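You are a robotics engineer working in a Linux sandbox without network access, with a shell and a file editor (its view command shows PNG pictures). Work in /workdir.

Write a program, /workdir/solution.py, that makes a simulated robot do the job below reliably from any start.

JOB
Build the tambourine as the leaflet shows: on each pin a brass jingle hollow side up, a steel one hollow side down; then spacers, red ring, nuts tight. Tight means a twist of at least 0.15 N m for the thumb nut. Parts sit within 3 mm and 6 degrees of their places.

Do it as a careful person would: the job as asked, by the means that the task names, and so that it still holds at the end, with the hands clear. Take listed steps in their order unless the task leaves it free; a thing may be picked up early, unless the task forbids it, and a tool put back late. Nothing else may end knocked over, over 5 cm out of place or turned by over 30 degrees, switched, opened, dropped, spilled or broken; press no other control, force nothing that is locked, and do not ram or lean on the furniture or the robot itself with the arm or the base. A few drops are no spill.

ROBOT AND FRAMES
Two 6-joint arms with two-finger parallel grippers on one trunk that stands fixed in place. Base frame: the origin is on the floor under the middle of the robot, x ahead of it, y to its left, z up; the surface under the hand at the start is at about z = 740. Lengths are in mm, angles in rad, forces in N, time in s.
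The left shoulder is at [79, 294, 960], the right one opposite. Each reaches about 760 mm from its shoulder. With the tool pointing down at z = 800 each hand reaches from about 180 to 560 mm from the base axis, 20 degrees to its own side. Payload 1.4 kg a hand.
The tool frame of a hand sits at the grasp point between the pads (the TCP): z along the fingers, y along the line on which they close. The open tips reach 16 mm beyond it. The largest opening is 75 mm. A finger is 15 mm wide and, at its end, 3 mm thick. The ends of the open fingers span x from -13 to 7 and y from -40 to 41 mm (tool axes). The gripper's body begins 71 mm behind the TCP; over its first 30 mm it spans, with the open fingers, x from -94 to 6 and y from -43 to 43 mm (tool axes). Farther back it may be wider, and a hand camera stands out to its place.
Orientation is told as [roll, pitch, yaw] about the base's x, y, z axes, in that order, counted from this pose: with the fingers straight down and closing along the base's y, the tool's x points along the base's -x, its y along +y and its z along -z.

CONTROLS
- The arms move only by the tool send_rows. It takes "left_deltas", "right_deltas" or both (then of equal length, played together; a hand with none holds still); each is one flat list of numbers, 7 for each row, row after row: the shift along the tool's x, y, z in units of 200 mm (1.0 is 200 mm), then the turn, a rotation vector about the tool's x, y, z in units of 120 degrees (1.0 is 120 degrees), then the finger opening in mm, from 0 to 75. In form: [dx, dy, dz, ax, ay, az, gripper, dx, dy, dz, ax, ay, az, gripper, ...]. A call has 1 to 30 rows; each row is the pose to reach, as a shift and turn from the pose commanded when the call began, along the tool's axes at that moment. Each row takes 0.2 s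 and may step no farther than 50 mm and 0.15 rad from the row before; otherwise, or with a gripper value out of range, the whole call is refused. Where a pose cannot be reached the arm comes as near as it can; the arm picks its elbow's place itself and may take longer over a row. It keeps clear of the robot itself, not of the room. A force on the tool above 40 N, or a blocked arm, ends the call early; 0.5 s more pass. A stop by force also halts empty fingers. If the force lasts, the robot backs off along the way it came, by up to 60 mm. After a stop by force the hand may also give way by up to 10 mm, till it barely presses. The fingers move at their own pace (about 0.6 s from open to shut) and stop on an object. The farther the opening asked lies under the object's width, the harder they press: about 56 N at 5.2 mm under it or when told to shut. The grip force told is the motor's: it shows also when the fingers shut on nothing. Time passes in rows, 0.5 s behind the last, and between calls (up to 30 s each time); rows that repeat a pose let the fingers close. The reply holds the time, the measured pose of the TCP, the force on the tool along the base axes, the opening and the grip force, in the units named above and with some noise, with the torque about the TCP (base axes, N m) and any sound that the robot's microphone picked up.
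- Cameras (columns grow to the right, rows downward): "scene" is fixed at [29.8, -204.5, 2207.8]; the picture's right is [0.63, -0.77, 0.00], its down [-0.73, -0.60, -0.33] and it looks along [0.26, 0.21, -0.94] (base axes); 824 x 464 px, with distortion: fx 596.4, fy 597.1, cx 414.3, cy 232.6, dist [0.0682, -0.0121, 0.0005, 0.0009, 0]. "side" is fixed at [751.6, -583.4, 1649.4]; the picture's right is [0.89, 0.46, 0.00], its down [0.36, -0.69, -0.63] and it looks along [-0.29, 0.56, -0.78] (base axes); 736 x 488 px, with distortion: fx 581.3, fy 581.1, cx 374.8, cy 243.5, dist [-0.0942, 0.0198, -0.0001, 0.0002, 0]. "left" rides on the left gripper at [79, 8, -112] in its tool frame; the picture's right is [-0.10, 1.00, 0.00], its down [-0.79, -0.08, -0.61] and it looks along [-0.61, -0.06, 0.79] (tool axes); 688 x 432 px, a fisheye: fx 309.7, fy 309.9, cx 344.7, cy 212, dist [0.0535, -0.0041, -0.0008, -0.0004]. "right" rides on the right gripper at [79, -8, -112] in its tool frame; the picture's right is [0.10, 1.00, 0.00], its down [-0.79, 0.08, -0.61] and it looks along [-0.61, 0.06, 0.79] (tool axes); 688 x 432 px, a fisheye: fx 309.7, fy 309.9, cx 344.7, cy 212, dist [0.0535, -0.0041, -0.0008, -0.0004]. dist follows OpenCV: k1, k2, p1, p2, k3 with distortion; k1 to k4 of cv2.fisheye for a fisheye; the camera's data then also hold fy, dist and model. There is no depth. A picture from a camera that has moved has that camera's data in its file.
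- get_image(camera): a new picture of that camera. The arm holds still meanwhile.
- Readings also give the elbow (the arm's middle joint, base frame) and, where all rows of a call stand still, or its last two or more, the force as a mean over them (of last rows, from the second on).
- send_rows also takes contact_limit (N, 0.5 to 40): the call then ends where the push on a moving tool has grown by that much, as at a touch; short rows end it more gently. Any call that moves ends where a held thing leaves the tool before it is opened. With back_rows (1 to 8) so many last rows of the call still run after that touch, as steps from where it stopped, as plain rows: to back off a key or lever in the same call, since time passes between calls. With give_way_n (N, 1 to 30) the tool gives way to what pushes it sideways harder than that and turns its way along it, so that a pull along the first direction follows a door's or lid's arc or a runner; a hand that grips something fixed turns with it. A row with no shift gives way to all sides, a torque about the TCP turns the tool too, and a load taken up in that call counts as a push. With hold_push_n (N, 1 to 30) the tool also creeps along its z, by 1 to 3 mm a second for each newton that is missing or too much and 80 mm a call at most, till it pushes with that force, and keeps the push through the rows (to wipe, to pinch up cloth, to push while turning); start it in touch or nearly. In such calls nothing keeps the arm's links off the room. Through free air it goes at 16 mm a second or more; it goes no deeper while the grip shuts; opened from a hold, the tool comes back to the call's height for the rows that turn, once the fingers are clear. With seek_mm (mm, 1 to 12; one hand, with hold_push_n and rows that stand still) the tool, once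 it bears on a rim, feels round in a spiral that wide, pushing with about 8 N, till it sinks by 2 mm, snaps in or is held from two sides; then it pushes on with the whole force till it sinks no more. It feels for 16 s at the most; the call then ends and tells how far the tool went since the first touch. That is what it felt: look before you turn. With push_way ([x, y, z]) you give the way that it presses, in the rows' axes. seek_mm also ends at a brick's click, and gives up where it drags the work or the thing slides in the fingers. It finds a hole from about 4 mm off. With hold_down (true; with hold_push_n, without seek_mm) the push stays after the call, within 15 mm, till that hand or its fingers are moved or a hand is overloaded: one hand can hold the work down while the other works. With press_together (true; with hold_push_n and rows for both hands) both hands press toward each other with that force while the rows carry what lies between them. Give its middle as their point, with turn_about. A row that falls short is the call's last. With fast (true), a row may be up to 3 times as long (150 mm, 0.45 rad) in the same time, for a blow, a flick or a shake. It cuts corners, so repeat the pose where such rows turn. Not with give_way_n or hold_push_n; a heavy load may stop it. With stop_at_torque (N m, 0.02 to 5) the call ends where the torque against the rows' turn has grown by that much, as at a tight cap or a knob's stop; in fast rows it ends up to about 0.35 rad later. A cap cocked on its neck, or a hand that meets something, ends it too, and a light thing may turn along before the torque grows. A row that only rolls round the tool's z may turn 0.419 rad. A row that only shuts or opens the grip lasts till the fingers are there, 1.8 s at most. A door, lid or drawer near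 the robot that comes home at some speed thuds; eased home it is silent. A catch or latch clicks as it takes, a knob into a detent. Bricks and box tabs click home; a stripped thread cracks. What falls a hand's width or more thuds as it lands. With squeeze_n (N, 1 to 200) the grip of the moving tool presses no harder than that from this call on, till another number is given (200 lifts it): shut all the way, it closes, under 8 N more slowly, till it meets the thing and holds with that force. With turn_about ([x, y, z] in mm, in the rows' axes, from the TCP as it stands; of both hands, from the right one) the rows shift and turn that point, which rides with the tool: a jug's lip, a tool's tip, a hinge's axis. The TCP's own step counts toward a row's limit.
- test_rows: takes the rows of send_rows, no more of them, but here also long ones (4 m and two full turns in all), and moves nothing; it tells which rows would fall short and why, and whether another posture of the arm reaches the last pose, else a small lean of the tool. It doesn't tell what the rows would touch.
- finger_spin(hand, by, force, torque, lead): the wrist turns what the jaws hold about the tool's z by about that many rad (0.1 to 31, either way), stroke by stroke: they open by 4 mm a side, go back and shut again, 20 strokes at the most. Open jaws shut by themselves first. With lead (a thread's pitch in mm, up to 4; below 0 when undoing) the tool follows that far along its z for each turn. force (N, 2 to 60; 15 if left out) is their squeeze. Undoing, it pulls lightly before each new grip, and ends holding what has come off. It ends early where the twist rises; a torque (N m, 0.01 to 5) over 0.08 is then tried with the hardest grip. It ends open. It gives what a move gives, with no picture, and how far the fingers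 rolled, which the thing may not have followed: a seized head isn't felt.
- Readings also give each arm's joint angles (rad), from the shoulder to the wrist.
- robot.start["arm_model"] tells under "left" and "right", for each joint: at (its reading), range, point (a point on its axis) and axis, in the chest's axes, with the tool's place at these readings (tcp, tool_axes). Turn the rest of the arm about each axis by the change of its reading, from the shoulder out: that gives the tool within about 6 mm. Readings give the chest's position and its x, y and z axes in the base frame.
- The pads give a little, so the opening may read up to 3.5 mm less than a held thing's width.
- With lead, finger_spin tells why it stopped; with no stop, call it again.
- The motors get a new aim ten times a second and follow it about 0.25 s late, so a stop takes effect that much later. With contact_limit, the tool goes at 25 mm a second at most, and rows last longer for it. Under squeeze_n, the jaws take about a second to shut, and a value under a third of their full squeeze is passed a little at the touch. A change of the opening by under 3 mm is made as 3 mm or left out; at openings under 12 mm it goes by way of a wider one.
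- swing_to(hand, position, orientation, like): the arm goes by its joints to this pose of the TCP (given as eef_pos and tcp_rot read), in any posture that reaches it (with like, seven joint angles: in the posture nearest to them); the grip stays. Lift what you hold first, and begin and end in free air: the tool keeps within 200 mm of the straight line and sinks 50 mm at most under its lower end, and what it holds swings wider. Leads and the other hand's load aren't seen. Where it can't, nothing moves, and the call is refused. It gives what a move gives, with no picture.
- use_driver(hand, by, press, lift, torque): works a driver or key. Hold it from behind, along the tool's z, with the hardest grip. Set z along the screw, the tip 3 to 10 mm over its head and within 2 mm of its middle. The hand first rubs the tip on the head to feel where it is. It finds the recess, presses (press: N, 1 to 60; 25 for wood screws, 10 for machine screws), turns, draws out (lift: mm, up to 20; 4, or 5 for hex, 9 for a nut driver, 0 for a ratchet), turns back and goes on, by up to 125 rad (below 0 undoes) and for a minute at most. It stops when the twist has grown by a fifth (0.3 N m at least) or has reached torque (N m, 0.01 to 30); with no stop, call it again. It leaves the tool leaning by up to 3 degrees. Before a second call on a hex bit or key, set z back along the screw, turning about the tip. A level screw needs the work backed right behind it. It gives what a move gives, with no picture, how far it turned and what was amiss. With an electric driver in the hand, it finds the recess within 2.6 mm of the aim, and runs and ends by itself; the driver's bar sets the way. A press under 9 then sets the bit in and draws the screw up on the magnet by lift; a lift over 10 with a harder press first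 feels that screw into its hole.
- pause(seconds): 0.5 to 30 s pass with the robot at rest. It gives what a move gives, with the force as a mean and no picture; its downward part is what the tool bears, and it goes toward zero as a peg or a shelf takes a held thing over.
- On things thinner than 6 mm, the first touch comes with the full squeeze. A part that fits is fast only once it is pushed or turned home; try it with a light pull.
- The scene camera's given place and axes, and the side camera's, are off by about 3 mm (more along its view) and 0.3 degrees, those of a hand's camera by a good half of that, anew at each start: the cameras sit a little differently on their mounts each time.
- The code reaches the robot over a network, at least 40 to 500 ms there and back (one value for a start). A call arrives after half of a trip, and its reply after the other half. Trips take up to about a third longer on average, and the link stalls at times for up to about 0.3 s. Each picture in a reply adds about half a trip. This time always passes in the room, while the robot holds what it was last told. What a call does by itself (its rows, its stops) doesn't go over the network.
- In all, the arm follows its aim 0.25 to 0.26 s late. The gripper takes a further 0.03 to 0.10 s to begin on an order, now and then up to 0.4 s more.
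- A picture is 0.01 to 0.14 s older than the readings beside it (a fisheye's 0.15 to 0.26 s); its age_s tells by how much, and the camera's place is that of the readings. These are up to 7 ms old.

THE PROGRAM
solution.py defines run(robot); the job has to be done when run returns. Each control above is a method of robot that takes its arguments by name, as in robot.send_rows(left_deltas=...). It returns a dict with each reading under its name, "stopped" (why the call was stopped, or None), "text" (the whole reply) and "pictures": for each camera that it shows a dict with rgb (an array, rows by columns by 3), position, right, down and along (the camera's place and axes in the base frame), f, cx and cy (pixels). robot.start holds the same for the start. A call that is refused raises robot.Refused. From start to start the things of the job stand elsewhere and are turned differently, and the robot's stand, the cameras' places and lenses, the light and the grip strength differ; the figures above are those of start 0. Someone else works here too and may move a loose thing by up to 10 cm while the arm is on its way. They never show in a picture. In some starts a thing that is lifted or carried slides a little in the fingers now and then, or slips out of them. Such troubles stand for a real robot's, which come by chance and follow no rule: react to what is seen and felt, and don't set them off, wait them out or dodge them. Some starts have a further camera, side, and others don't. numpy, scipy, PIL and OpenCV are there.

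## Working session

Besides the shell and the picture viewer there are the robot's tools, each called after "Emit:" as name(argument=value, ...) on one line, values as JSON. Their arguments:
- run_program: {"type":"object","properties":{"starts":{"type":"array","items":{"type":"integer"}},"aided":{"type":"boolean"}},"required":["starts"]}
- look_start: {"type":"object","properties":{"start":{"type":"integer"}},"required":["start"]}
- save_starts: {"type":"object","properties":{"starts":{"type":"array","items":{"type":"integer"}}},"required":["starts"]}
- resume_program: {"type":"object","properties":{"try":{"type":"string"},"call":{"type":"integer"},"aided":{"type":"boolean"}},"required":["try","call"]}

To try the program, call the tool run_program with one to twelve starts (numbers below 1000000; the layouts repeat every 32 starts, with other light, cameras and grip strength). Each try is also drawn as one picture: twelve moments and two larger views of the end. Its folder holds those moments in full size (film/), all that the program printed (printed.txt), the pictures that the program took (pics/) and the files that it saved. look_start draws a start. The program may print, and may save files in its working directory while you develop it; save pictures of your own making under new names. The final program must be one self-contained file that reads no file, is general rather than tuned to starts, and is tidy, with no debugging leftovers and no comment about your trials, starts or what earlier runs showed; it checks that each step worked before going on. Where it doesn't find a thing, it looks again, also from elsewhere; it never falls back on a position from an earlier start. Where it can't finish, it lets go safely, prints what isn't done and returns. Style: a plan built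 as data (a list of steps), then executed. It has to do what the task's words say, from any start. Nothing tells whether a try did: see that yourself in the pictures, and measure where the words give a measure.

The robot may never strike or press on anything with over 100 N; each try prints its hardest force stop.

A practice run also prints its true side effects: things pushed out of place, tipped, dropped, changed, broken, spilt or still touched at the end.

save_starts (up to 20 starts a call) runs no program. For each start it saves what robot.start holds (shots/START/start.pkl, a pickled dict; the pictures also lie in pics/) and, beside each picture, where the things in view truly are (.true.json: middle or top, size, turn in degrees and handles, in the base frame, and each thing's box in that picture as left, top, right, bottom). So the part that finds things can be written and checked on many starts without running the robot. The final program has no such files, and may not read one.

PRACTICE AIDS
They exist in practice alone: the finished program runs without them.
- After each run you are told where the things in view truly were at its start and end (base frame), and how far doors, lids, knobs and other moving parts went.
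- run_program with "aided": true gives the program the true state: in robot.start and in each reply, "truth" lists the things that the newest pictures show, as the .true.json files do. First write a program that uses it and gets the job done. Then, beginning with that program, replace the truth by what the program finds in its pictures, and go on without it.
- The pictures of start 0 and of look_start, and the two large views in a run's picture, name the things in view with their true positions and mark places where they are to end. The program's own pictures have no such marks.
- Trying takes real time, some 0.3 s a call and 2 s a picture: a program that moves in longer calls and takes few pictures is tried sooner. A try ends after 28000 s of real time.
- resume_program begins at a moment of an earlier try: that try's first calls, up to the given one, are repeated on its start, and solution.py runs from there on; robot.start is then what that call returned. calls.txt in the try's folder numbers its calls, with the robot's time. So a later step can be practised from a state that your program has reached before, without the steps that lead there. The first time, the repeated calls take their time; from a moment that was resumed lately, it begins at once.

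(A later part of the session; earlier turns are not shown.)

```bash
cd /workdir && awk '/STEP put a spacer on stud 3 0/{f=1} /STEP put a spacer on stud 6/{f=0} f' runs/039_start15/log.txt | grep -v "nudge" | cut -c1-170; awk '/STEP seat/{f=1} f' runs/039_start15/log.txt | grep -E "STEP|capped|contact|TROUBLE|held |press|  ring" | cut -c1-150 | head -60 | awk 'NR<22 || NR>40'
```

```text
826 STEP put a spacer on stud 3 0 call 408
834    lying 0.97 77 [ 4.3 -4.1 -3.1]
834    lying 1.0 79 [ 2.4  0.1 -3.2]
834   fetch left spacer [606. 348.] lean 0.36 1.0 79 [ 2.8 -4.  -1.6] [ 0.4 -6.2 -1.6]
839   approach left [ 1.  -9.6  5.6 -2.6  0.9  0.5] [ 0.8 -0.3  3.6]
839    lying 0.99 78 [ 1.   1.1 -1.6]
839   around [-0.3 -1.5  0. ]
843   touch 0.6 [0.4 0.5 2.6]
843    lying 1.0 50 [ 1.4  0.3 -2.2]
846   closed 14.8 [ 0.5  1.4 11. ]
856   approach left [-1.7  6.4 -3.8  5.7  2.2  0.2] [ 0.1  1.2 -1.3]
856     held 1.02 22 [ 2.8 -1.3 16.9] [-7.5 -9.7]
856     ring 0.85 80 8 [-3.2 -1.1 -0.4] [ 0.1 -0.   0.2]
856     TRUTH spacer [-8.4  1.7 -5.9] 50
856    hover [ 47.5  -5.6 110.2] [10.8 -7.1 14.5]
861   approach left [ 2.1  1.1 -1.1  0.9  3.5 -1.3] [ 0.  -0.2 -0.1]
861     held 1.09 22 [ 2.5 -1.4 16.7] [ 1.4 -4.9]
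861     ring 0.83 77 8 [ 0.2 -0.2  0.7] [ 0.2 -0.1  0.2]
861     TRUTH spacer [-8.4  1.3 -4.7] 42
861    hover [69.8  0.5  7.4] [ 7.3 -8.5 21.5]
866    dip 9 [-0.9 -3.9 -5.8] [-1.2  1.2  3.6]
866    contact [-0.9 -3.9 -5.8] 0.39 13 [-0.3  0.3 -0.1] depth 1.1
875     ring 0.84 79 8 [-0.2  0.2  0.9] [ 0.1  0.  -0.7]
875   seated spacer 3 0.56 44 [-5.8 -0.4  0.8] brass 0.00 ([284.0, 21.0, 748.0], 180, [740.0, 756.0])
875 SAVED 18 call 431
1314 STEP seat the red ring on the spacers 0 call 689
1321    capped 0.94 350 4 [ 1.  -0.3 -1.4] [-2.3 -1.4  0.1] {'name': 'top ring', 'centre': [334.0, -1.0, 771.0], 'size': [196.0, 198.0, 10.0], 'yaw': 
1329    pressed [ 0.  -0.1 -1.6] [-0.5  0.8  4. ]
1330    pressed [-0.6  0.  -2.9] [-0.2  1.4 10.7]
1339    capped 0.91 340 5 [ 0.2  0.3 -1.3] [-2.2 -1.5  0.1] {'name': 'top ring', 'centre': [334.0, 0.0, 771.0], 'size': [196.0, 198.0, 10.0], 'yaw': -
1339 STEP screw a nut tight on stud 0 0 call 698
1369     held 1.0 36 [ 4.6 -1.7  7.5] [-3.3  0.8]
1369     ring 0.8 164 5 [ 2.6  1.5 -5.9] [-0.2 -0.2  0.4]
1374    contact [-0.  -1.8  5.1] 1.0 36 [ 0.2  0.2 -0.5] depth 0.0
1376     held 1.4 36 [ 4.6 -1.6  7.5] [-0.5  0.5]
1376     ring 0.73 134 4 [ 0.4  1.3 -6.6] [-0.3 -0.1  0.7]
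1380    contact [-0.1 -0.6  2.2] 0.97 35 [ 0.3  0.2 -0.5] depth 4.6
1382     held 1.26 32 [ 4.7 -1.4  7.6] [-1.7  1.5]
1382     ring 0.76 144 3 [-0.2 -0.4 -6.4] [-0.3 -0.1  0. ]
1393    contact [-2.2  0.1 -2.8] 0.95 35 [ 0.3  0.2 -0.5] depth 6.6
1395     held 1.37 36 [ 4.7 -1.5  7.6] [-1.6  3.3]
1395     ring 0.73 142 4 [-0.1 -0.1 -6.3] [-0.2 -0.1 -0.1]
1402    contact [ 2.  -1.1  2.6] 0.97 35 [ 0.3  0.2 -0.4] depth 4.1
1404     held 1.24 31 [ 4.9 -1.4  7.7] [-1.3  2.2]
1404     ring 0.79 145 4 [ 0.1 -0.  -6.3] [-0.3 -0.1 -0.1]
1408    contact [-1.9  1.9  0.3] 0.95 35 [ 0.4  0.1 -0.1] depth 6.4
1467     ring 0.77 140 3 [ 0.9  0.7 -5.9] [-0.2 -0.1 -0.2]
1467 TROUBLE the nut does not go onto post 0
1467 STEP screw a nut tight on stud 0 1 call 779
1474     held 1.35 36 [ 5.  -1.6  7.8] [-2.7 -0.8]
1474     ring 0.3 92 1 [19.1  2.8  5.8] [ 0.  -0.  -4.2]
1474 TROUBLE the tambourine is not where it was
1474 STEP screw a nut tight on stud 0 2 call 782
1481 TROUBLE the left hand is held up on its way to [460. 112. 763.]
1481 STEP screw a nut tight on stud 0 3 call 783
1488 TROUBLE the left hand is held up on its way to [459. 119. 763.]
1488 STEP screw a nut tight on stud 0 4 call 785
1496 TROUBLE the left hand is held up on its way to [455. 117. 763.]
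1496 STEP screw a nut tight on stud 0 5 call 787
1507 TROUBLE the left hand is held up on its way to [456. 124. 763.]
1507 STEP screw a nut tight on stud 0 6 call 790
1519 TROUBLE the left hand is held up on its way to [452. 120. 763.]
1519 STEP screw a nut tight on stud 0 7 call 793
1526 TROUBLE the left hand is held up on its way to [455. 116. 763.]
```

```bash
cd /workdir; ls; wc -l src/*.py dev/*.py; cat build.sh; cat src/10_geometry.py src/15_parts.py src/20_view.py
```

```text
__pycache__
build.sh
dev
pics
runs
shots
solution.py
src
start0
   116 src/10_geometry.py
    34 src/15_parts.py
    90 src/20_view.py
    85 src/25_spot.py
   325 src/30_fit.py
    94 src/35_fallen.py
   368 src/40_arm.py
   300 src/50_bench.py
   514 src/60_job.py
   262 src/70_rings.py
   138 src/80_nuts.py
    94 src/90_plan.py
    32 dev/base.py
    24 dev/c1.py
    29 dev/c2.py
    29 dev/c3.py
    11 dev/c4.py
    10 dev/crop.py
    29 dev/d1.py
    12 dev/d10.py
     8 dev/d2.py
    12 dev/d3.py
    17 dev/d4.py
    18 dev/d5.py
    17 dev/d6.py
    23 dev/d7.py
    19 dev/d8.py
    31 dev/d9.py
    17 dev/dr.py
     9 dev/drop.py
    25 dev/ds.py
    25 dev/e1.py
    27 dev/e2.py
    25 dev/e3.py
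    28 dev/e4.py
    17 dev/e5.py
    14 dev/e6.py
     7 dev/ed.py
    31 dev/f1.py
    28 dev/f2.py
    28 dev/f3.py
    27 dev/f4.py
    12 dev/f5.py
    63 dev/fit0.py
    14 dev/g1.py
    24 dev/h1.py
    19 dev/h2.py
     9 dev/h3.py
    16 dev/h4.py
    23 dev/h5.py
    20 dev/h6.py
    10 dev/i1.py
    10 dev/i2.py
    24 dev/i3.py
     5 dev/i4.py
    22 dev/k1.py
    13 dev/k2.py
    25 dev/k3.py
    21 dev/k4.py
    28 dev/k5.py
     9 dev/k6.py
    10 dev/k7.py
    12 dev/k8.py
    35 dev/kin.py
    35 dev/lib.py
    16 dev/m1.py
    39 dev/m2.py
     8 dev/m3.py
    13 dev/mont.py
   164 dev/old_arm.py
     9 dev/plot.py
     8 dev/pp.py
     9 dev/pz.py
     7 dev/pz2.py
    24 dev/r1.py
    17 dev/r2.py
     7 dev/s1.py
    19 dev/s2.py
    14 dev/s3.py
     4 dev/st.py
    18 dev/t1.py
    18 dev/t10.py
    13 dev/t11.py
    36 dev/t12.py
    16 dev/t2.py
    26 dev/t3.py
    23 dev/t4.py
    16 dev/t5.py
     8 dev/t6.py
    25 dev/t7.py
    16 dev/t8.py
    11 dev/t9.py
    22 dev/vis0.py
    66 dev/x1.py
    55 dev/x2.py
    16 dev/x3.py
    70 dev/x4.py
    15 dev/x5.py
     7 dev/x6.py
    14 dev/x7.py
    21 dev/x8.py
    16 dev/x9.py
    67 dev/xc.py
    14 dev/xr.py
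    49 dev/y1.py
    24 dev/y2.py
     7 dev/y3.py
    17 dev/y4.py
     9 dev/z1.py
  4581 total
#!/bin/sh
cd /workdir; cat src/*.py "$@" > solution.py; python -m py_compile solution.py
import contextlib
import copy
import functools
import itertools
from collections import Counter, namedtuple

import cv2
import numpy as np
from scipy.optimize import least_squares
from scipy.spatial.transform import Rotation

# ---------------------------------------------------------------------------------------- geometry

UP = np.array([0.0, 0.0, 1.0])
FINGERS_DOWN = np.diag([-1.0, 1.0, -1.0])
norm = np.linalg.norm


class Trouble(Exception):
    """A step did not come out as it should."""


def turn(vector):
    """Rotation matrix of a rotation vector."""
    return cv2.Rodrigues(np.asarray(vector, float))[0]


def turn_of(matrix):
    """Rotation vector of a rotation matrix."""
    return Rotation.from_matrix(matrix).as_rotvec()


def attitude(heading, lean):
    """Tool axes with the fingers leaning from straight down toward the heading."""
    return turn(heading * UP) @ turn([0, -lean, 0]) @ FINGERS_DOWN


def ray(angle):
    """Level unit vector(s) at the given angle(s)."""
    angle = np.asarray(angle, float)
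    return np.stack([np.cos(angle), np.sin(angle), 0 * angle], -1)


def bearing(vector):
    return np.arctan2(vector[1], vector[0])


def wrap(angle, period=2 * np.pi):
    return (angle + period / 2) % period - period / 2


def at_height(point, z):
    return np.array([point[0], point[1], z], float)


def gap(a, b):
    """Level distance between two points."""
    return float(np.hypot(a[0] - b[0], a[1] - b[1]))


class Chain:
    """Kinematics of one arm, from the robot's own model of it."""

    USED = [0, 1, 3, 4, 5, 6]
    WEIGHT = np.array([1, 1, 1, 200, 200, 200.0])

    def __init__(self, model, chest):
        self.rest, self.range, points, axes = (
            np.array(model[key], float)[self.USED] for key in ("at", "range", "point", "axis"))
        self.points = points + chest
        self.axes = axes / norm(axes, axis=1)[:, None]
        self.tcp = np.array(model["tcp"]) + chest
        self.tool = Rotation.from_matrix(np.array(model["tool_axes"]).T).as_matrix()

    def frames(self, q):
        """Tool position and axes, and each joint's point and axis."""
        R, t = np.eye(3), np.zeros(3)
        points, axes = np.empty((6, 3)), np.empty((6, 3))
        for i in range(6):
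            points[i], axes[i] = R @ self.points[i] + t, R @ self.axes[i]
            R = R @ turn(self.axes[i] * (q[i] - self.rest[i]))
            t = points[i] - R @ self.points[i]
        return R @ self.tcp + t, R @ self.tool, points, axes

    def pose(self, q):
        return self.frames(q)[:2]

    def load(self, q):
        """Roughly the torque (N m) that the arm's own weight puts on each joint."""
        p, R, points, axes = self.frames(q)
        torque = np.zeros(6)
        for place, joints in ((points[2], 2), (points[3], 3), (p - 120 * R[:, 2], 6)):
            arms = place - points[:joints]
            torque[:joints] += (arms[:, 0] * axes[:joints, 1] - arms[:, 1] * axes[:joints, 0]) / 100
        return torque

    def jacobian(self, q, point=np.zeros(3)):
        """Position and axes at a point that rides with the tool, and their rates per joint."""
        p, R, points, axes = self.frames(q)
        p = p + R @ point
        return p, R, np.vstack([np.cross(axes, p - points).T, axes.T])

    def solve(self, p, R, q, margin=0.0):
        """Joint angles near q for the pose, and the miss that is left (mm)."""
        q, last = np.array(q, float), np.inf
        for count in range(40):
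            here, axes, rates = self.jacobian(q)
            error = np.r_[p - here, turn_of(R @ axes.T)] * self.WEIGHT
            miss = norm(error)
            if miss < 0.01 or (count > 8 and last - miss < 0.002 * miss):
                break
            rates = rates * self.WEIGHT[:, None]
            step = np.linalg.solve(rates.T @ rates + 25 * np.eye(6), rates.T @ error)
            step *= min(1, 0.5 / np.abs(step).max())
            q, last = np.clip(q + step, self.range[:, 0] + margin, self.range[:, 1] - margin), miss
        return q, miss


# ------------------------------------------------------------------------------- the parts (in mm)

TABLE = 740.0
WORKTOP = 165.0, 850.0, 720.0  # nearest and farthest x, and widest y, at which parts are looked for
MIDDLE = np.array([500.0, 50.0, TABLE])
BOARD, BOSS, PEG = 9.0, 18.0, 25.0  # heights of the board on which the jingles are kept, its bosses and pegs
CROSSING = 832.0  # height at which a hand passes over everything
NEAREST_WALL = 630.0  # the wall on the left is at least so far off
RING_OUT, RING_IN, BOLT_CIRCLE = 98.0, 76.0, 87.0
BLACK_HEIGHT, RED_HEIGHT = 12.0, 10.0
BLACK_BEVEL, RED_BEVEL = 1.5, 2.3
STUD_RADIUS, STUD_TOP = 3.0, 47.0
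PIN_RADIUS, PIN_TOP = 1.5, 34.7
POST_STEP = 2 * np.pi / 9
STUDS, PINS = (0, 3, 6), (1, 2, 4, 5, 7, 8)
RED_SEAT = 28.0

# A round part's origin is the middle of the wall that the fingers hold. Its wall is twice `half` high and
# the lower mouth of its hole lies `mouth` above the origin. The origin lies `stored` above the board or mat
# where the part is kept, `fallen` above the bare mat, and `seat` above the table in the tambourine. `tip` is
# the height of the post that it goes on; with its mouth `sink` lower than that, it is on the post.
Part = namedtuple("Part", "radius half mouth stored fallen seat tip sink")
PARTS = {
    "brass jingle": Part(22.5, 0.9, -4.4, 13.1, 4.1, 16.2, PIN_TOP, 4.5),
    "steel jingle": Part(22.5, 0.9, 3.1, 9.9, 0.9, 18.2, PIN_TOP, 3.5),
    "spacer": Part(8.0, 8.0, -8.0, 8.0, 8.0, 20.0, STUD_TOP, 4.5),
    "nut": Part(11.6, 5.0, -9.5, 9.5, 9.5, 47.5, STUD_TOP, 3.0),
}
NUT = PARTS["nut"]
NUT_STARTED = STUD_TOP - NUT.mouth - 3.3  # height of a nut that rests on the start of its thread
# Height above the origin at which a part's hole shows, and the hole's radius.
EYES = {"brass jingle": (-3.7, 2.4), "steel jingle": (4.0, 2.4), "spacer": (7.8, 3.5), "nut": (5.6, 3.3)}


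# ---------------------------------------------------------------------------------------- pictures

def sample(image, pixels):
    """Interpolated image values at an array (rows, columns, 2) of pixel positions."""
    pixels = pixels.astype(np.float32)
    return cv2.remap(image, pixels[..., 0], pixels[..., 1], cv2.INTER_LINEAR)


class View:
    """A picture with its camera's lens and place."""

    def __init__(self, picture):
        self.image = picture["rgb"].astype(np.float32)
        self.focal = np.array([picture["f"], picture["fy"]])
        self.middle = np.array([picture["cx"], picture["cy"]])
        self.dist = np.array(picture["dist"])
        self.fisheye = picture["model"] == "fisheye"
        self.p = np.array(picture["position"], float)
        self.R = Rotation.from_matrix(np.array([picture[k] for k in ("right", "down", "along")]).T).as_matrix()
        self.free = np.zeros(self.image.shape[:2], np.float32)
        self.free[3:-3, 3:-3] = 1
        if self.fisheye:
            rows, columns = np.indices(self.free.shape)
            self.free[np.hypot(columns - self.middle[0], rows - self.middle[1]) > 335] = 0
        smooth = np.log(cv2.GaussianBlur(self.image, (0, 0), 0.8) + 6)
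        green = smooth[..., 1] - smooth[..., 0]
        greens = green[(green > 0.17) & (self.free > 0)]
        self.matness = green / (np.median(greens) if greens.size > 500 else 0.35)

    def colours(self):
        return colours(self)

    def slopes(self):
        colour = np.log(cv2.GaussianBlur(self.image, (0, 0), 0.8) + 30)
        return [cv2.Sobel(colour, -1, *order) / 8 for order in ((1, 0), (0, 1))]

    def pixels(self, points):
        """Where points of the base frame lie in the picture."""
        X, k = (points - self.p) @ self.R, self.dist
        if self.fisheye:
            r = np.hypot(X[..., 0], X[..., 1]) + 1e-9
            t = np.minimum(np.arctan2(r, X[..., 2]), 1.8)
            scale = t * np.polyval([*k[3::-1], 1], t * t) / r
            return X[..., :2] * scale[..., None] * self.focal + self.middle
        x, y = X[..., 0] / X[..., 2], X[..., 1] / X[..., 2]
        r2 = np.minimum(x * x + y * y, 1.5)
        scale = np.polyval([k[4], k[1], k[0], 1], r2)
        return np.stack([x * scale + 2 * k[2] * x * y + k[3] * (r2 + 2 * x * x),
                         y * scale + 2 * k[3] * x * y + k[2] * (r2 + 2 * y * y)], -1) * self.focal + self.middle

    def told_in(self, frame):
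        """The same picture with its camera's place told in another frame (position, axes)."""
        view = copy.copy(self)
        view.p, view.R = frame[1].T @ (self.p - frame[0]), frame[1].T @ self.R
        return view

    def cover(self, mask, corners, margin):
        """Blank out in the mask what a convex body with these corners hides."""
        pairs = (corners[:, None] + corners[None]) / 2
        hull = cv2.convexHull(np.round(self.pixels(pairs.reshape(-1, 3))).astype(np.int32))
        cv2.fillConvexPoly(mask, hull, 0)
        cv2.polylines(mask, [hull], True, 0, 2 * margin + 1)


def gripper_bodies(opening):
    """Corners (tool frame) of the convex parts of the gripper: two fingers and the rail."""
    half = opening / 2
    finger = np.array([[x, half + y, z] for x, y, z in (
        (7, 0, 17), (7, 3, 17), (-5, 0, 17), (-5, 3, 17), (8, 0, -62), (8, 25, -62), (8, 22, -48),
        (-72, 0, -62), (-72, 25, -62))], float)
    wide = max(half + 25, 45)
    rail = np.array([[x, y, z] for x in (-94, 8) for y in (-wide, wide) for z in (-65, -100)], float)
    return [finger, finger * [1, -1, 1], rail]


def plan_view(view, layer, centre, z, half, step):
    """A layer of the picture drawn onto the level plane z: values, their visibility, and the points."""
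    grid = np.arange(-half, half + 1e-6, step)
    points = np.stack(np.broadcast_arrays(centre[0] + grid[:, None], centre[1] + grid[None], z), -1)
    pixels = view.pixels(points)
    return sample(layer, pixels), sample(view.free, pixels), points


def radii(half, step):
    grid = np.arange(-half, half + 1e-6, step)
    return np.hypot(grid[:, None], grid[None])
```

```bash
cd /workdir; cat src/40_arm.py
```

```text
# -------------------------------------------------------------------------------------------- arms

SHOULDER, WRIST, FINE = np.array([0, 1, 0, 0, 0, 0]), np.array([0, 0, 0, 0, 1, 1]), [1, 4, 5]
TRUNK = np.array([142, 426, 860])  # the corner of the beam that carries the shoulders
# A landmark's name, the joints' readings, the camera's place and axes as they were reckoned, and the pose seen.
Sighting = namedtuple("Sighting", "name q p R pose")


class Arm:
    """One arm. Poses are true ones: the joints' readings are put right by what the camera has shown."""

    FRICTION = np.array([0.009, 0.022, 0.013, 0.012, 0.013, 0.011])
    FLEX = np.array([0, 0.9, 1.8, 10.5, 8, 0]) / 1000
    ZERO_SPREAD = np.array([0.008, 0.008, 0.008, 0.07, 0.07, 0.07])
    RUN_UP = np.array([0.020, 0.050, 0.040, 0.040, 0.030, 0.030])
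    STIFFNESS = np.array([80, 80, 80, 10, 10, 10]) * 1000.0  # N mm for each radian short of the aim

    def __init__(self, robot, side):
        start = robot.start
        self.robot, self.side = robot, side
        self.chain = Chain(start["arm_model"][side], np.array(start["chest position"]))
        self.shoulder = self.chain.points[0]
        self.zero, self.flex, self.offset = -self.FLEX * self.chain.load(self.chain.rest), self.FLEX, np.zeros(3)
        self.take(start)
        self.aim, self.grip, self.adrift = self.q.copy(), 75.0, True
        view, (p, R) = View(start["pictures"][side]), self.chain.pose(self.q)
        self.told_mount = self.mount = R.T @ (view.p - p), R.T @ view.R
        self.lags, self.sightings, self.wall = [], [], NEAREST_WALL
        self.held, self.midlines = None, []  # what the hand holds, and how far aside its camera has shown such parts
        self.rises = []  # how much higher its camera has shown parts than the fingertips' touch suggested
        self.goal, self.shunned = None, []  # the last pose that it went for, and those at which it had no luck
        self.lens = view
        view.p, view.R = self.mount
        for body in gripper_bodies(45):
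            view.cover(view.free, body, 5)

    def take(self, reply):
        """Note a reply's readings. The tool's place is read more finely than the joints, and refines them."""
        q = np.array(reply[self.side + "_joint angles"])[Chain.USED]
        p, _, rates = self.chain.jacobian(q)
        rates = rates[:3]
        self.q = q + rates.T @ np.linalg.solve(rates @ rates.T + 1e3 * np.eye(3), reply[self.side + "_eef_pos"] - p)
        self.opening = reply[self.side + "_opening"]
        self.force, self.torque = (np.array(reply[self.side + key]) for key in ("_force", "_torque"))
        CLOCK[0] = reply["clock"]  # DEV
        return reply

    def true(self, q):
        """The joints' true angles at these readings: their zeros are off, and they bend under the arm's weight."""
        return q + self.zero + self.flex * self.chain.load(q)

    def pose(self, q=None):
        p, R = self.chain.pose(self.true(self.q if q is None else q))
        return p + self.offset, R

    def skeleton(self, q):
        """The tool's true position and axes, and the joints' true places."""
        p, R, joints, _ = self.chain.frames(self.true(q))
        return p + self.offset, R, joints + self.offset

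    def rates(self, q, local=np.zeros(3)):
        """How far a point of the tool moves for each radian of each joint."""
        return self.chain.jacobian(self.true(q), local)[2][:3]

    def point(self, local, q=None):
        p, R = self.pose(q)
        return p + local @ R.T

    def arc(self, q, by, local=np.zeros(3)):
        """Joint angles at which the shoulder alone has raised a point of the tool by so much."""
        return q + SHOULDER * by / self.rates(q, local)[2, 1]

    def facing(self, heading):
        """An easy posture with the arm pointing this way and the fingers down."""
        more = wrap(heading - bearing(self.chain.points[3] - self.shoulder)) * self.chain.axes[0, 2]
        return np.array([self.chain.rest[0] + more, 0.4, 1.65, 1.09, np.pi / 2, 0])

    def joints_for(self, p, R, near=None, margin=0.03):
        """Readings at which the tool truly has this pose, or None if it is out of reach."""
        near = self.facing(bearing(p - self.shoulder)) if near is None else near
        true, miss = self.chain.solve(p - self.offset, R, self.true(near), -0.2)
        q = 2 * true - self.true(true)
        q += true - self.true(q)
        inside = (q > self.chain.range[:, 0] + margin).all() and (q < self.chain.range[:, 1] - margin).all()
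        return q if miss < 0.5 and inside else None

    def at_ease(self, p, R, margin, outward=22.0):
        """Readings for a pose from which the hand can also go straight up and a little outward, or None."""
        q = self.joints_for(p, R, margin=margin)
        beyond = p + 25 * UP + outward * ray(bearing(p - self.shoulder))
        return q if q is not None and self.joints_for(beyond, R, q) is not None else None

    def lag(self, q, way):
        """How far each joint stays behind its aim after turning this way; with no way, its sag."""
        sides = []
        for sign in (1, -1):
            total, weight = 0.03 * sign * self.FRICTION, np.full(6, 0.03)
            for age, (where, ways, lag) in enumerate(self.lags[::-1]):
                share = (ways == sign) * 0.95 ** age * (np.exp(-norm(where[1:5] - q[1:5]) / 0.12) + 0.02)
                total, weight = total + share * lag, weight + share
            sides.append(total / weight)
        return np.where(way > 0, sides[0], np.where(way < 0, sides[1], (sides[0] + sides[1]) / 2))

    def play(self, aims, grip=None, **options):
        """Send joint aims as rows. Steps too long for one row are split."""
        self.grip = self.grip if grip is None else float(np.clip(grip, 0, 75))
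        low, high = self.chain.range.T
        rows, last = [], self.aim
        for aim in np.clip(aims, low + 0.003, high - 0.003):
            (p0, R0), (p1, R1) = self.chain.pose(last), self.chain.pose(aim)
            parts = int(max(norm(p1 - p0) / 46, norm(turn_of(R0.T @ R1)) / 0.143) / (2.8 if "fast" in options else 1)) + 1
            rows += [last + (aim - last) * k / parts for k in range(1, parts + 1)]
            last = aim
        while rows:
            count = len(rows) if len(rows) <= 30 else min(30, len(rows) - 16)
            (p0, R0), deltas = self.chain.pose(self.aim), []
            for aim in rows[:count]:
                p, R = self.chain.pose(aim)
                deltas += [*(R0.T @ (p - p0) / 200), *(turn_of(R0.T @ R) / np.radians(120)), self.grip]
            reply = self.take(self.robot.send_rows(**{self.side + "_deltas": [float(d) for d in deltas]}, **options))
            self.aim, rows = aim, rows[count:]
            if reply["stopped"] or "out of reach" in reply["text"]:
                self.aim, self.adrift = self.q.copy(), True
                say("ADRIFT", self.side, reply["stopped"], repr(reply["text"][-300:]))  # DEV
                if "left the tool" in (reply["stopped"] or ""):
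                    self.held = None
                if reply["stopped"] and "torque grew" not in reply["stopped"]:
                    raise Trouble(f"the {self.side} hand stopped: {reply['stopped']}")
                break
        return reply

    def anchor(self):
        """In free air, make the commanded pose known again after a call that left it unknown."""
        if self.adrift:
            self.aim = self.q.copy()
            p, R = self.chain.pose(self.aim)
            with contextlib.suppress(self.robot.Refused):
                self.take(self.robot.swing_to(
                    hand=self.side, position=p.tolist(), like=np.insert(self.aim, 2, 0).tolist(),
                    orientation=Rotation.from_matrix(R @ FINGERS_DOWN).as_euler("xyz").tolist()))
                self.adrift = False

    def follow(self, path, grip=None, settle=4, press=0.0, **options):
        """Run along joint waypoints, leading each joint by its friction and by what it takes to press down (N).

        After `settle` more rows the leads are eased off.
        """
        path = np.array([self.q, *path])
        steps, goal = np.diff(path, axis=0), path[-1]
        forth, back, sag = (self.lag(goal, np.full(6, way)) for way in (1, -1, 0))
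        way, aims = np.zeros(6), []
        for index, step in enumerate(steps):
            ahead = path[min(index + 3, len(steps))] - path[index]
            way = np.where((np.abs(ahead) > 0.002) & (ahead * step > 0), np.sign(step), way)
            aims.append(path[index + 1] + np.where(way > 0, forth, np.where(way < 0, back, sag))
                        - press * self.rates(path[index + 1])[2] / self.STIFFNESS)
        self.way, self.lead = way, aims[-1]
        return self.play(aims + ([aims[-1]] * settle + [goal + sag] if settle else []), grip, **options)

    def line(self, p, R, step, start=None):
        """Joint waypoints along the straight line to a pose."""
        q = self.q if start is None else start
        p0, R0 = self.pose(q)
        swing = turn_of(R0.T @ R)
        count = int(max(norm(p - p0) / step, norm(swing) / 0.12)) + 1
        path = []
        for k in range(1, count + 1):
            q = self.joints_for(p0 + (p - p0) * k / count, R0 @ turn(swing * k / count), q, 0)
            if q is None:
                raise Trouble(f"the {self.side} hand cannot reach {np.round(p)}")
            path.append(q)
        return path

    def upward(self, q, by, step=35.0):
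        """Joint waypoints straight up; where the arm is at its stretch, the shoulder alone lifts the hand."""
        count, path = int(by / step) + 1, []
        for _ in range(count):
            p, R = self.pose(q)
            straight = self.joints_for(p + by / count * UP, R, q)
            if straight is None or norm(straight - q) > 0.4:
                straight = self.arc(q, by / count)
            q = straight
            path.append(q)
        return path

    def move(self, p, R, step=35.0, **options):
        """Go straight to a pose."""
        return self.follow(self.line(p, R, step), **options)

    def rise(self, by, step=35.0, **options):
        return self.follow(self.upward(self.q, by, step), **{"settle": 0, **options})

    def circle(self, centre, by, shift, step=0.13):
        """Joint waypoints that turn the hand clockwise about an upright axis while that shifts, as far as they can."""
        (p, R), count, path = self.pose(), int(abs(by) / step) + 1, [self.q]
        for k in range(1, count + 1):
            swing = turn(-by * k / count * UP)
            q = self.joints_for(centre + swing @ (p - centre) + shift * k / count, swing @ R, path[-1], 0.05)
            if q is None:
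                break
            path.append(q)
        return path[1:]

    def route(self, goal):
        """Joint waypoints that rise clear of the parts, cross over and come down on the goal."""
        if self.adrift:
            if self.pose()[0][2] < CROSSING - 30:
                self.rise(CROSSING - 20 - self.pose()[0][2])
            self.anchor()
        (p0, R0), (p1, R1) = self.pose(), self.pose(goal)
        if gap(p0, p1) < 30 and norm(turn_of(R0.T @ R1)) < 0.3 and p0[2] > p1[2] - 10:
            return [self.q + (goal - self.q) * k / 2 for k in (1, 2)]
        up = self.upward(self.q, CROSSING - p0[2], 40) if p0[2] < CROSSING - 10 else [self.q]
        down = self.upward(goal, CROSSING - p1[2], 30)[::-1] if p1[2] < CROSSING - 10 else []
        start, end = up[-1], (down + [goal])[0]
        count = int(max(norm(p1 - p0) / 40, np.abs(end - start).max() / 0.125)) + 1
        across = [start + (end - start) * k / count for k in range(1, count)]
        heights = np.linspace(self.pose(start)[0][2], self.pose(end)[0][2], count + 1)[1:]
        across = [self.arc(q, z - self.pose(q)[0][2]) for q, z in zip(across, heights)]
        return up + across + down + [goal]

    def reach(self, p, R):
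        self.goal, goal = (p, R), self.joints_for(p, R)
        if goal is None:
            raise Trouble(f"the {self.side} hand cannot reach {np.round(p)}")
        return goal

    def travel(self, p, R, **options):
        """Go to a pose over the top of everything."""
        return self.follow(self.route(self.reach(p, R)), **options)

    def approach(self, p, R, drop=25.0, learn=True, **options):
        """Come down on a pose slowly, every joint after a run-up of its own, so that its lag is known."""
        goal = self.reach(p, R)
        rates = self.rates(goal)
        back = self.upward(goal, drop)[-1] - goal
        signs = np.where(np.abs(back) > self.RUN_UP / 2, np.sign(back), 0)
        ways = [np.where(signs, signs, way) for way in itertools.product((1, -1), repeat=6)]
        back = min((way * np.clip(np.abs(back), self.RUN_UP, 1.5 * self.RUN_UP) for way in ways),
                   key=lambda back: norm(rates @ back - drop * UP))
        reply = self.follow(self.route(goal + back) + [goal + back * k / 7 for k in range(7, -1, -1)], **options)
        say("  approach", self.side, (self.q - goal) * 1000, self.pose()[0] - p)  # DEV
        miss = self.pose()[0] - p
        if len(self.lags) > 3 and not self.adrift and (miss[2] > 9 or norm(miss[:2]) > 14):
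            raise Trouble(f"the {self.side} hand is held up on its way to {np.round(p)}")
        if learn and not self.adrift and (miss[2] < 6 or len(self.lags) < 4):
            self.lags = self.lags[-40:] + [(goal, self.way, self.lead - self.q)]
        return reply

    def swing_onto(self, local, target, joints=FINE):
        """Joint angles that bring points of the tool nearest to their targets by these joints alone."""
        q, points = self.q.copy(), np.atleast_2d(local)
        weight = np.tile([1, 1, 0.3], len(points))
        for _ in range(4):
            rates = np.vstack([self.rates(q, point)[:, joints] for point in points])
            q[joints] += np.linalg.lstsq(rates * weight[:, None], (target - self.point(local, q)).ravel() * weight,
                                         rcond=None)[0]
        return q

    def shift(self, change, rows=1, hold=4, relax=True):
        """Turn some joints by so much and leave the others at rest in the middle of their friction."""
        rest = self.q + self.lag(self.q, 0 * change)
        rest = np.clip(self.aim, rest - 0.4 * self.FRICTION, rest + 0.4 * self.FRICTION)
        led = np.where(change, self.q + self.lag(self.q, np.sign(change)), rest)
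        aims = [led + change * k / rows for k in range(1, rows + 1)] + [led + change] * hold
        return self.play(aims + [np.where(change, self.q + change + self.lag(self.q, 0 * change), rest)] * relax)

    def line_up(self, local, target):
        """Turn the wrist till the shoulder's arc leads points of the tool through their targets."""
        for slack in (0.3, 0.45, 0.6, 0.8):
            change = (self.swing_onto(local, target) - self.q) * WRIST
            rates = np.array([self.rates(self.q, point) for point in np.atleast_2d(local)])
            misses = rates @ change
            if norm(misses - rates[..., 1] * misses[:, 2].mean() / rates[:, 2, 1].mean(), axis=1).max() < slack:
                break
            change *= np.abs(change) * norm(rates, axis=1).max(0) > 0.2
            before = self.q  # DEV
            self.shift(change)
            say("      nudge", change[4:] * 1000, (self.q - before) * 1000)  # DEV

    def dip(self, local, height, relax=False, step=6.0):
        """Bring a point of the tool to this height by the shoulder alone; what stops it is pressed lightly."""
        by = height - self.point(local)[2]
        return self.shift(self.arc(self.q, by, local) - self.q, int(abs(by) / step) + 1, 2, relax)

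    def set_grip(self, opening, rows=5, **options):
        return self.play([self.aim] * rows, opening, **options)

    def look(self):
        """A picture from the hand, with the camera's true place and the gripper blanked out."""
        reply = self.robot.get_image(camera=self.side)
        view = View(reply["pictures"][self.side])
        view.truth, view.told = reply.get("truth"), (view.p, view.R)  # DEV
        view.q = self.q
        view.tool = p, R = self.pose()
        view.p, view.R = p + R @ self.mount[0], R @ self.mount[1]
        for body in gripper_bodies(self.opening):
            view.cover(view.free, body @ R.T + p, 5)
        return view

    def would_see(self, points, p, R):
        """Which of the points the camera shows past the gripper with the tool at this pose."""
        return sample(self.lens.free, self.lens.pixels((points - p) @ R)[None])[0] > 0.5

    def crowding(self, q, opening, obstacles):
        """How deep (mm) the hand would come into the room's bounds or into upright cylinders (x, y, radius, top)."""
        p, R, joints = self.skeleton(q)
        half, wide = opening / 2, max(opening / 2 + 25, 45)
        side = [(7, half, 17), (-5, half + 3, 17), (7, half + 7, 0), (-20, half + 7, 0), (7, half + 14, -25),
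                (-41, half + 14, -25), (8, wide, -63), (-94, wide, -63), (93, 22, -103)]
        body = np.vstack([side, np.multiply(side, [1, -1, 1])]) @ R.T + p
        points = np.vstack([body, joints[5], joints[3] + [45, 45, 0], joints[4] + [35, 35, 0]])
        x, y, z = points.T
        from_trunk = norm(np.clip(np.abs(points[:19]) - TRUNK, 0, None), axis=1)
        depth = [TABLE + 5 - z[[8, 17]], TABLE - 2 - z, 2 * (np.r_[([30] * 8 + [18]) * 2, 88] - from_trunk),
                 2 * (y - self.wall + 18), 0.2 * (x - 725 - 0.5 * (z - TABLE))]
        for ox, oy, radius, top in obstacles:
            depth.append(np.minimum(radius + 7 - np.hypot(x - ox, y - oy), top + 5 - z))
        return sum(max(0.0, part.max()) for part in depth)

    def shuns(self, p, R):
        """A cost for poses like those at which the hand has had no luck."""
        return sum(15 * max(0.0, 1 - norm(turn_of(R.T @ axes)) / 0.7)
                   for place, axes in self.shunned if gap(p, place) < 50)

    def calibrate(self, landmarks):
        """Fit the arm's zeros, bending and place and the camera's mount to the sightings of flat-lying rings.

        landmarks maps a name to (Pose, spread of its place in mm). However far the wrist's zeros are off, the
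        fingertips are read about right in an easy posture. Gives the refined poses and each sighting's misfit.
        """
        names = [name for name in landmarks if any(name == sighting.name for sighting in self.sightings)]
        slack = np.diag([0.0015, 0.0015, 0.004, 0.8, 0.8, 0.4]) ** 2
        whiten = [np.linalg.cholesky(np.linalg.inv(np.linalg.inv(pose.weight + 1e-4 * np.eye(6)) + slack)).T
                  for *_, pose in self.sightings]
        easy = self.facing(-0.2 * np.sign(self.shoulder[1]))
        easy_load, *loads = (self.chain.load(q) for q in [easy] + [sighting.q for sighting in self.sightings])
        spread = np.r_[self.ZERO_SPREAD, 0.35 * self.FLEX, [1.6] * 3, [0.003] * 3, 5, 5, 4,
                       np.ravel([[landmarks[name][1]] * 2 + [0.1] for name in names])]

        def unpack(x):
            v = x * spread
            flex = self.FLEX + v[6:12]
            zero = v[:6] - 0.5 * flex * easy_load
            offset = v[18:21] + self.chain.pose(easy)[0] - self.chain.pose(easy + zero + flex * easy_load)[0]
            mount = self.told_mount[0] + v[12:15], turn(v[15:18]) @ self.told_mount[1]
            places = {n: Pose(landmarks[n][0].t + [*m[:2], 0], turn(m[2] * UP) @ landmarks[n][0].R)
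                      for n, m in zip(names, v[21:].reshape(-1, 3))}
            return zero, flex, offset, mount, places

        def misses(x):
            zero, flex, offset, mount, places = unpack(x)
            out = []
            for (name, q, eye, axes, pose), white, load in zip(self.sightings, whiten, loads):
                p, R = self.chain.pose(q + zero + flex * load)
                into = axes @ (R @ mount[1]).T
                t = eye + into @ (places[name].t - p - offset - R @ mount[0])
                out.append(white @ np.r_[turn_of(into @ places[name].R @ pose.R.T), t - pose.t])
            return np.reshape(out, (-1, 6))

        x, weights = np.zeros(len(spread)), 1.0
        for _ in range(2):
            x = least_squares(lambda x: np.r_[x, (weights * misses(x)).ravel()], x, max_nfev=6).x
            weights = (1 + (misses(x) / 2.5) ** 2) ** -0.5
        self.zero, self.flex, self.offset, self.mount, places = unpack(x)
        return places, norm(misses(x), axis=1)
```

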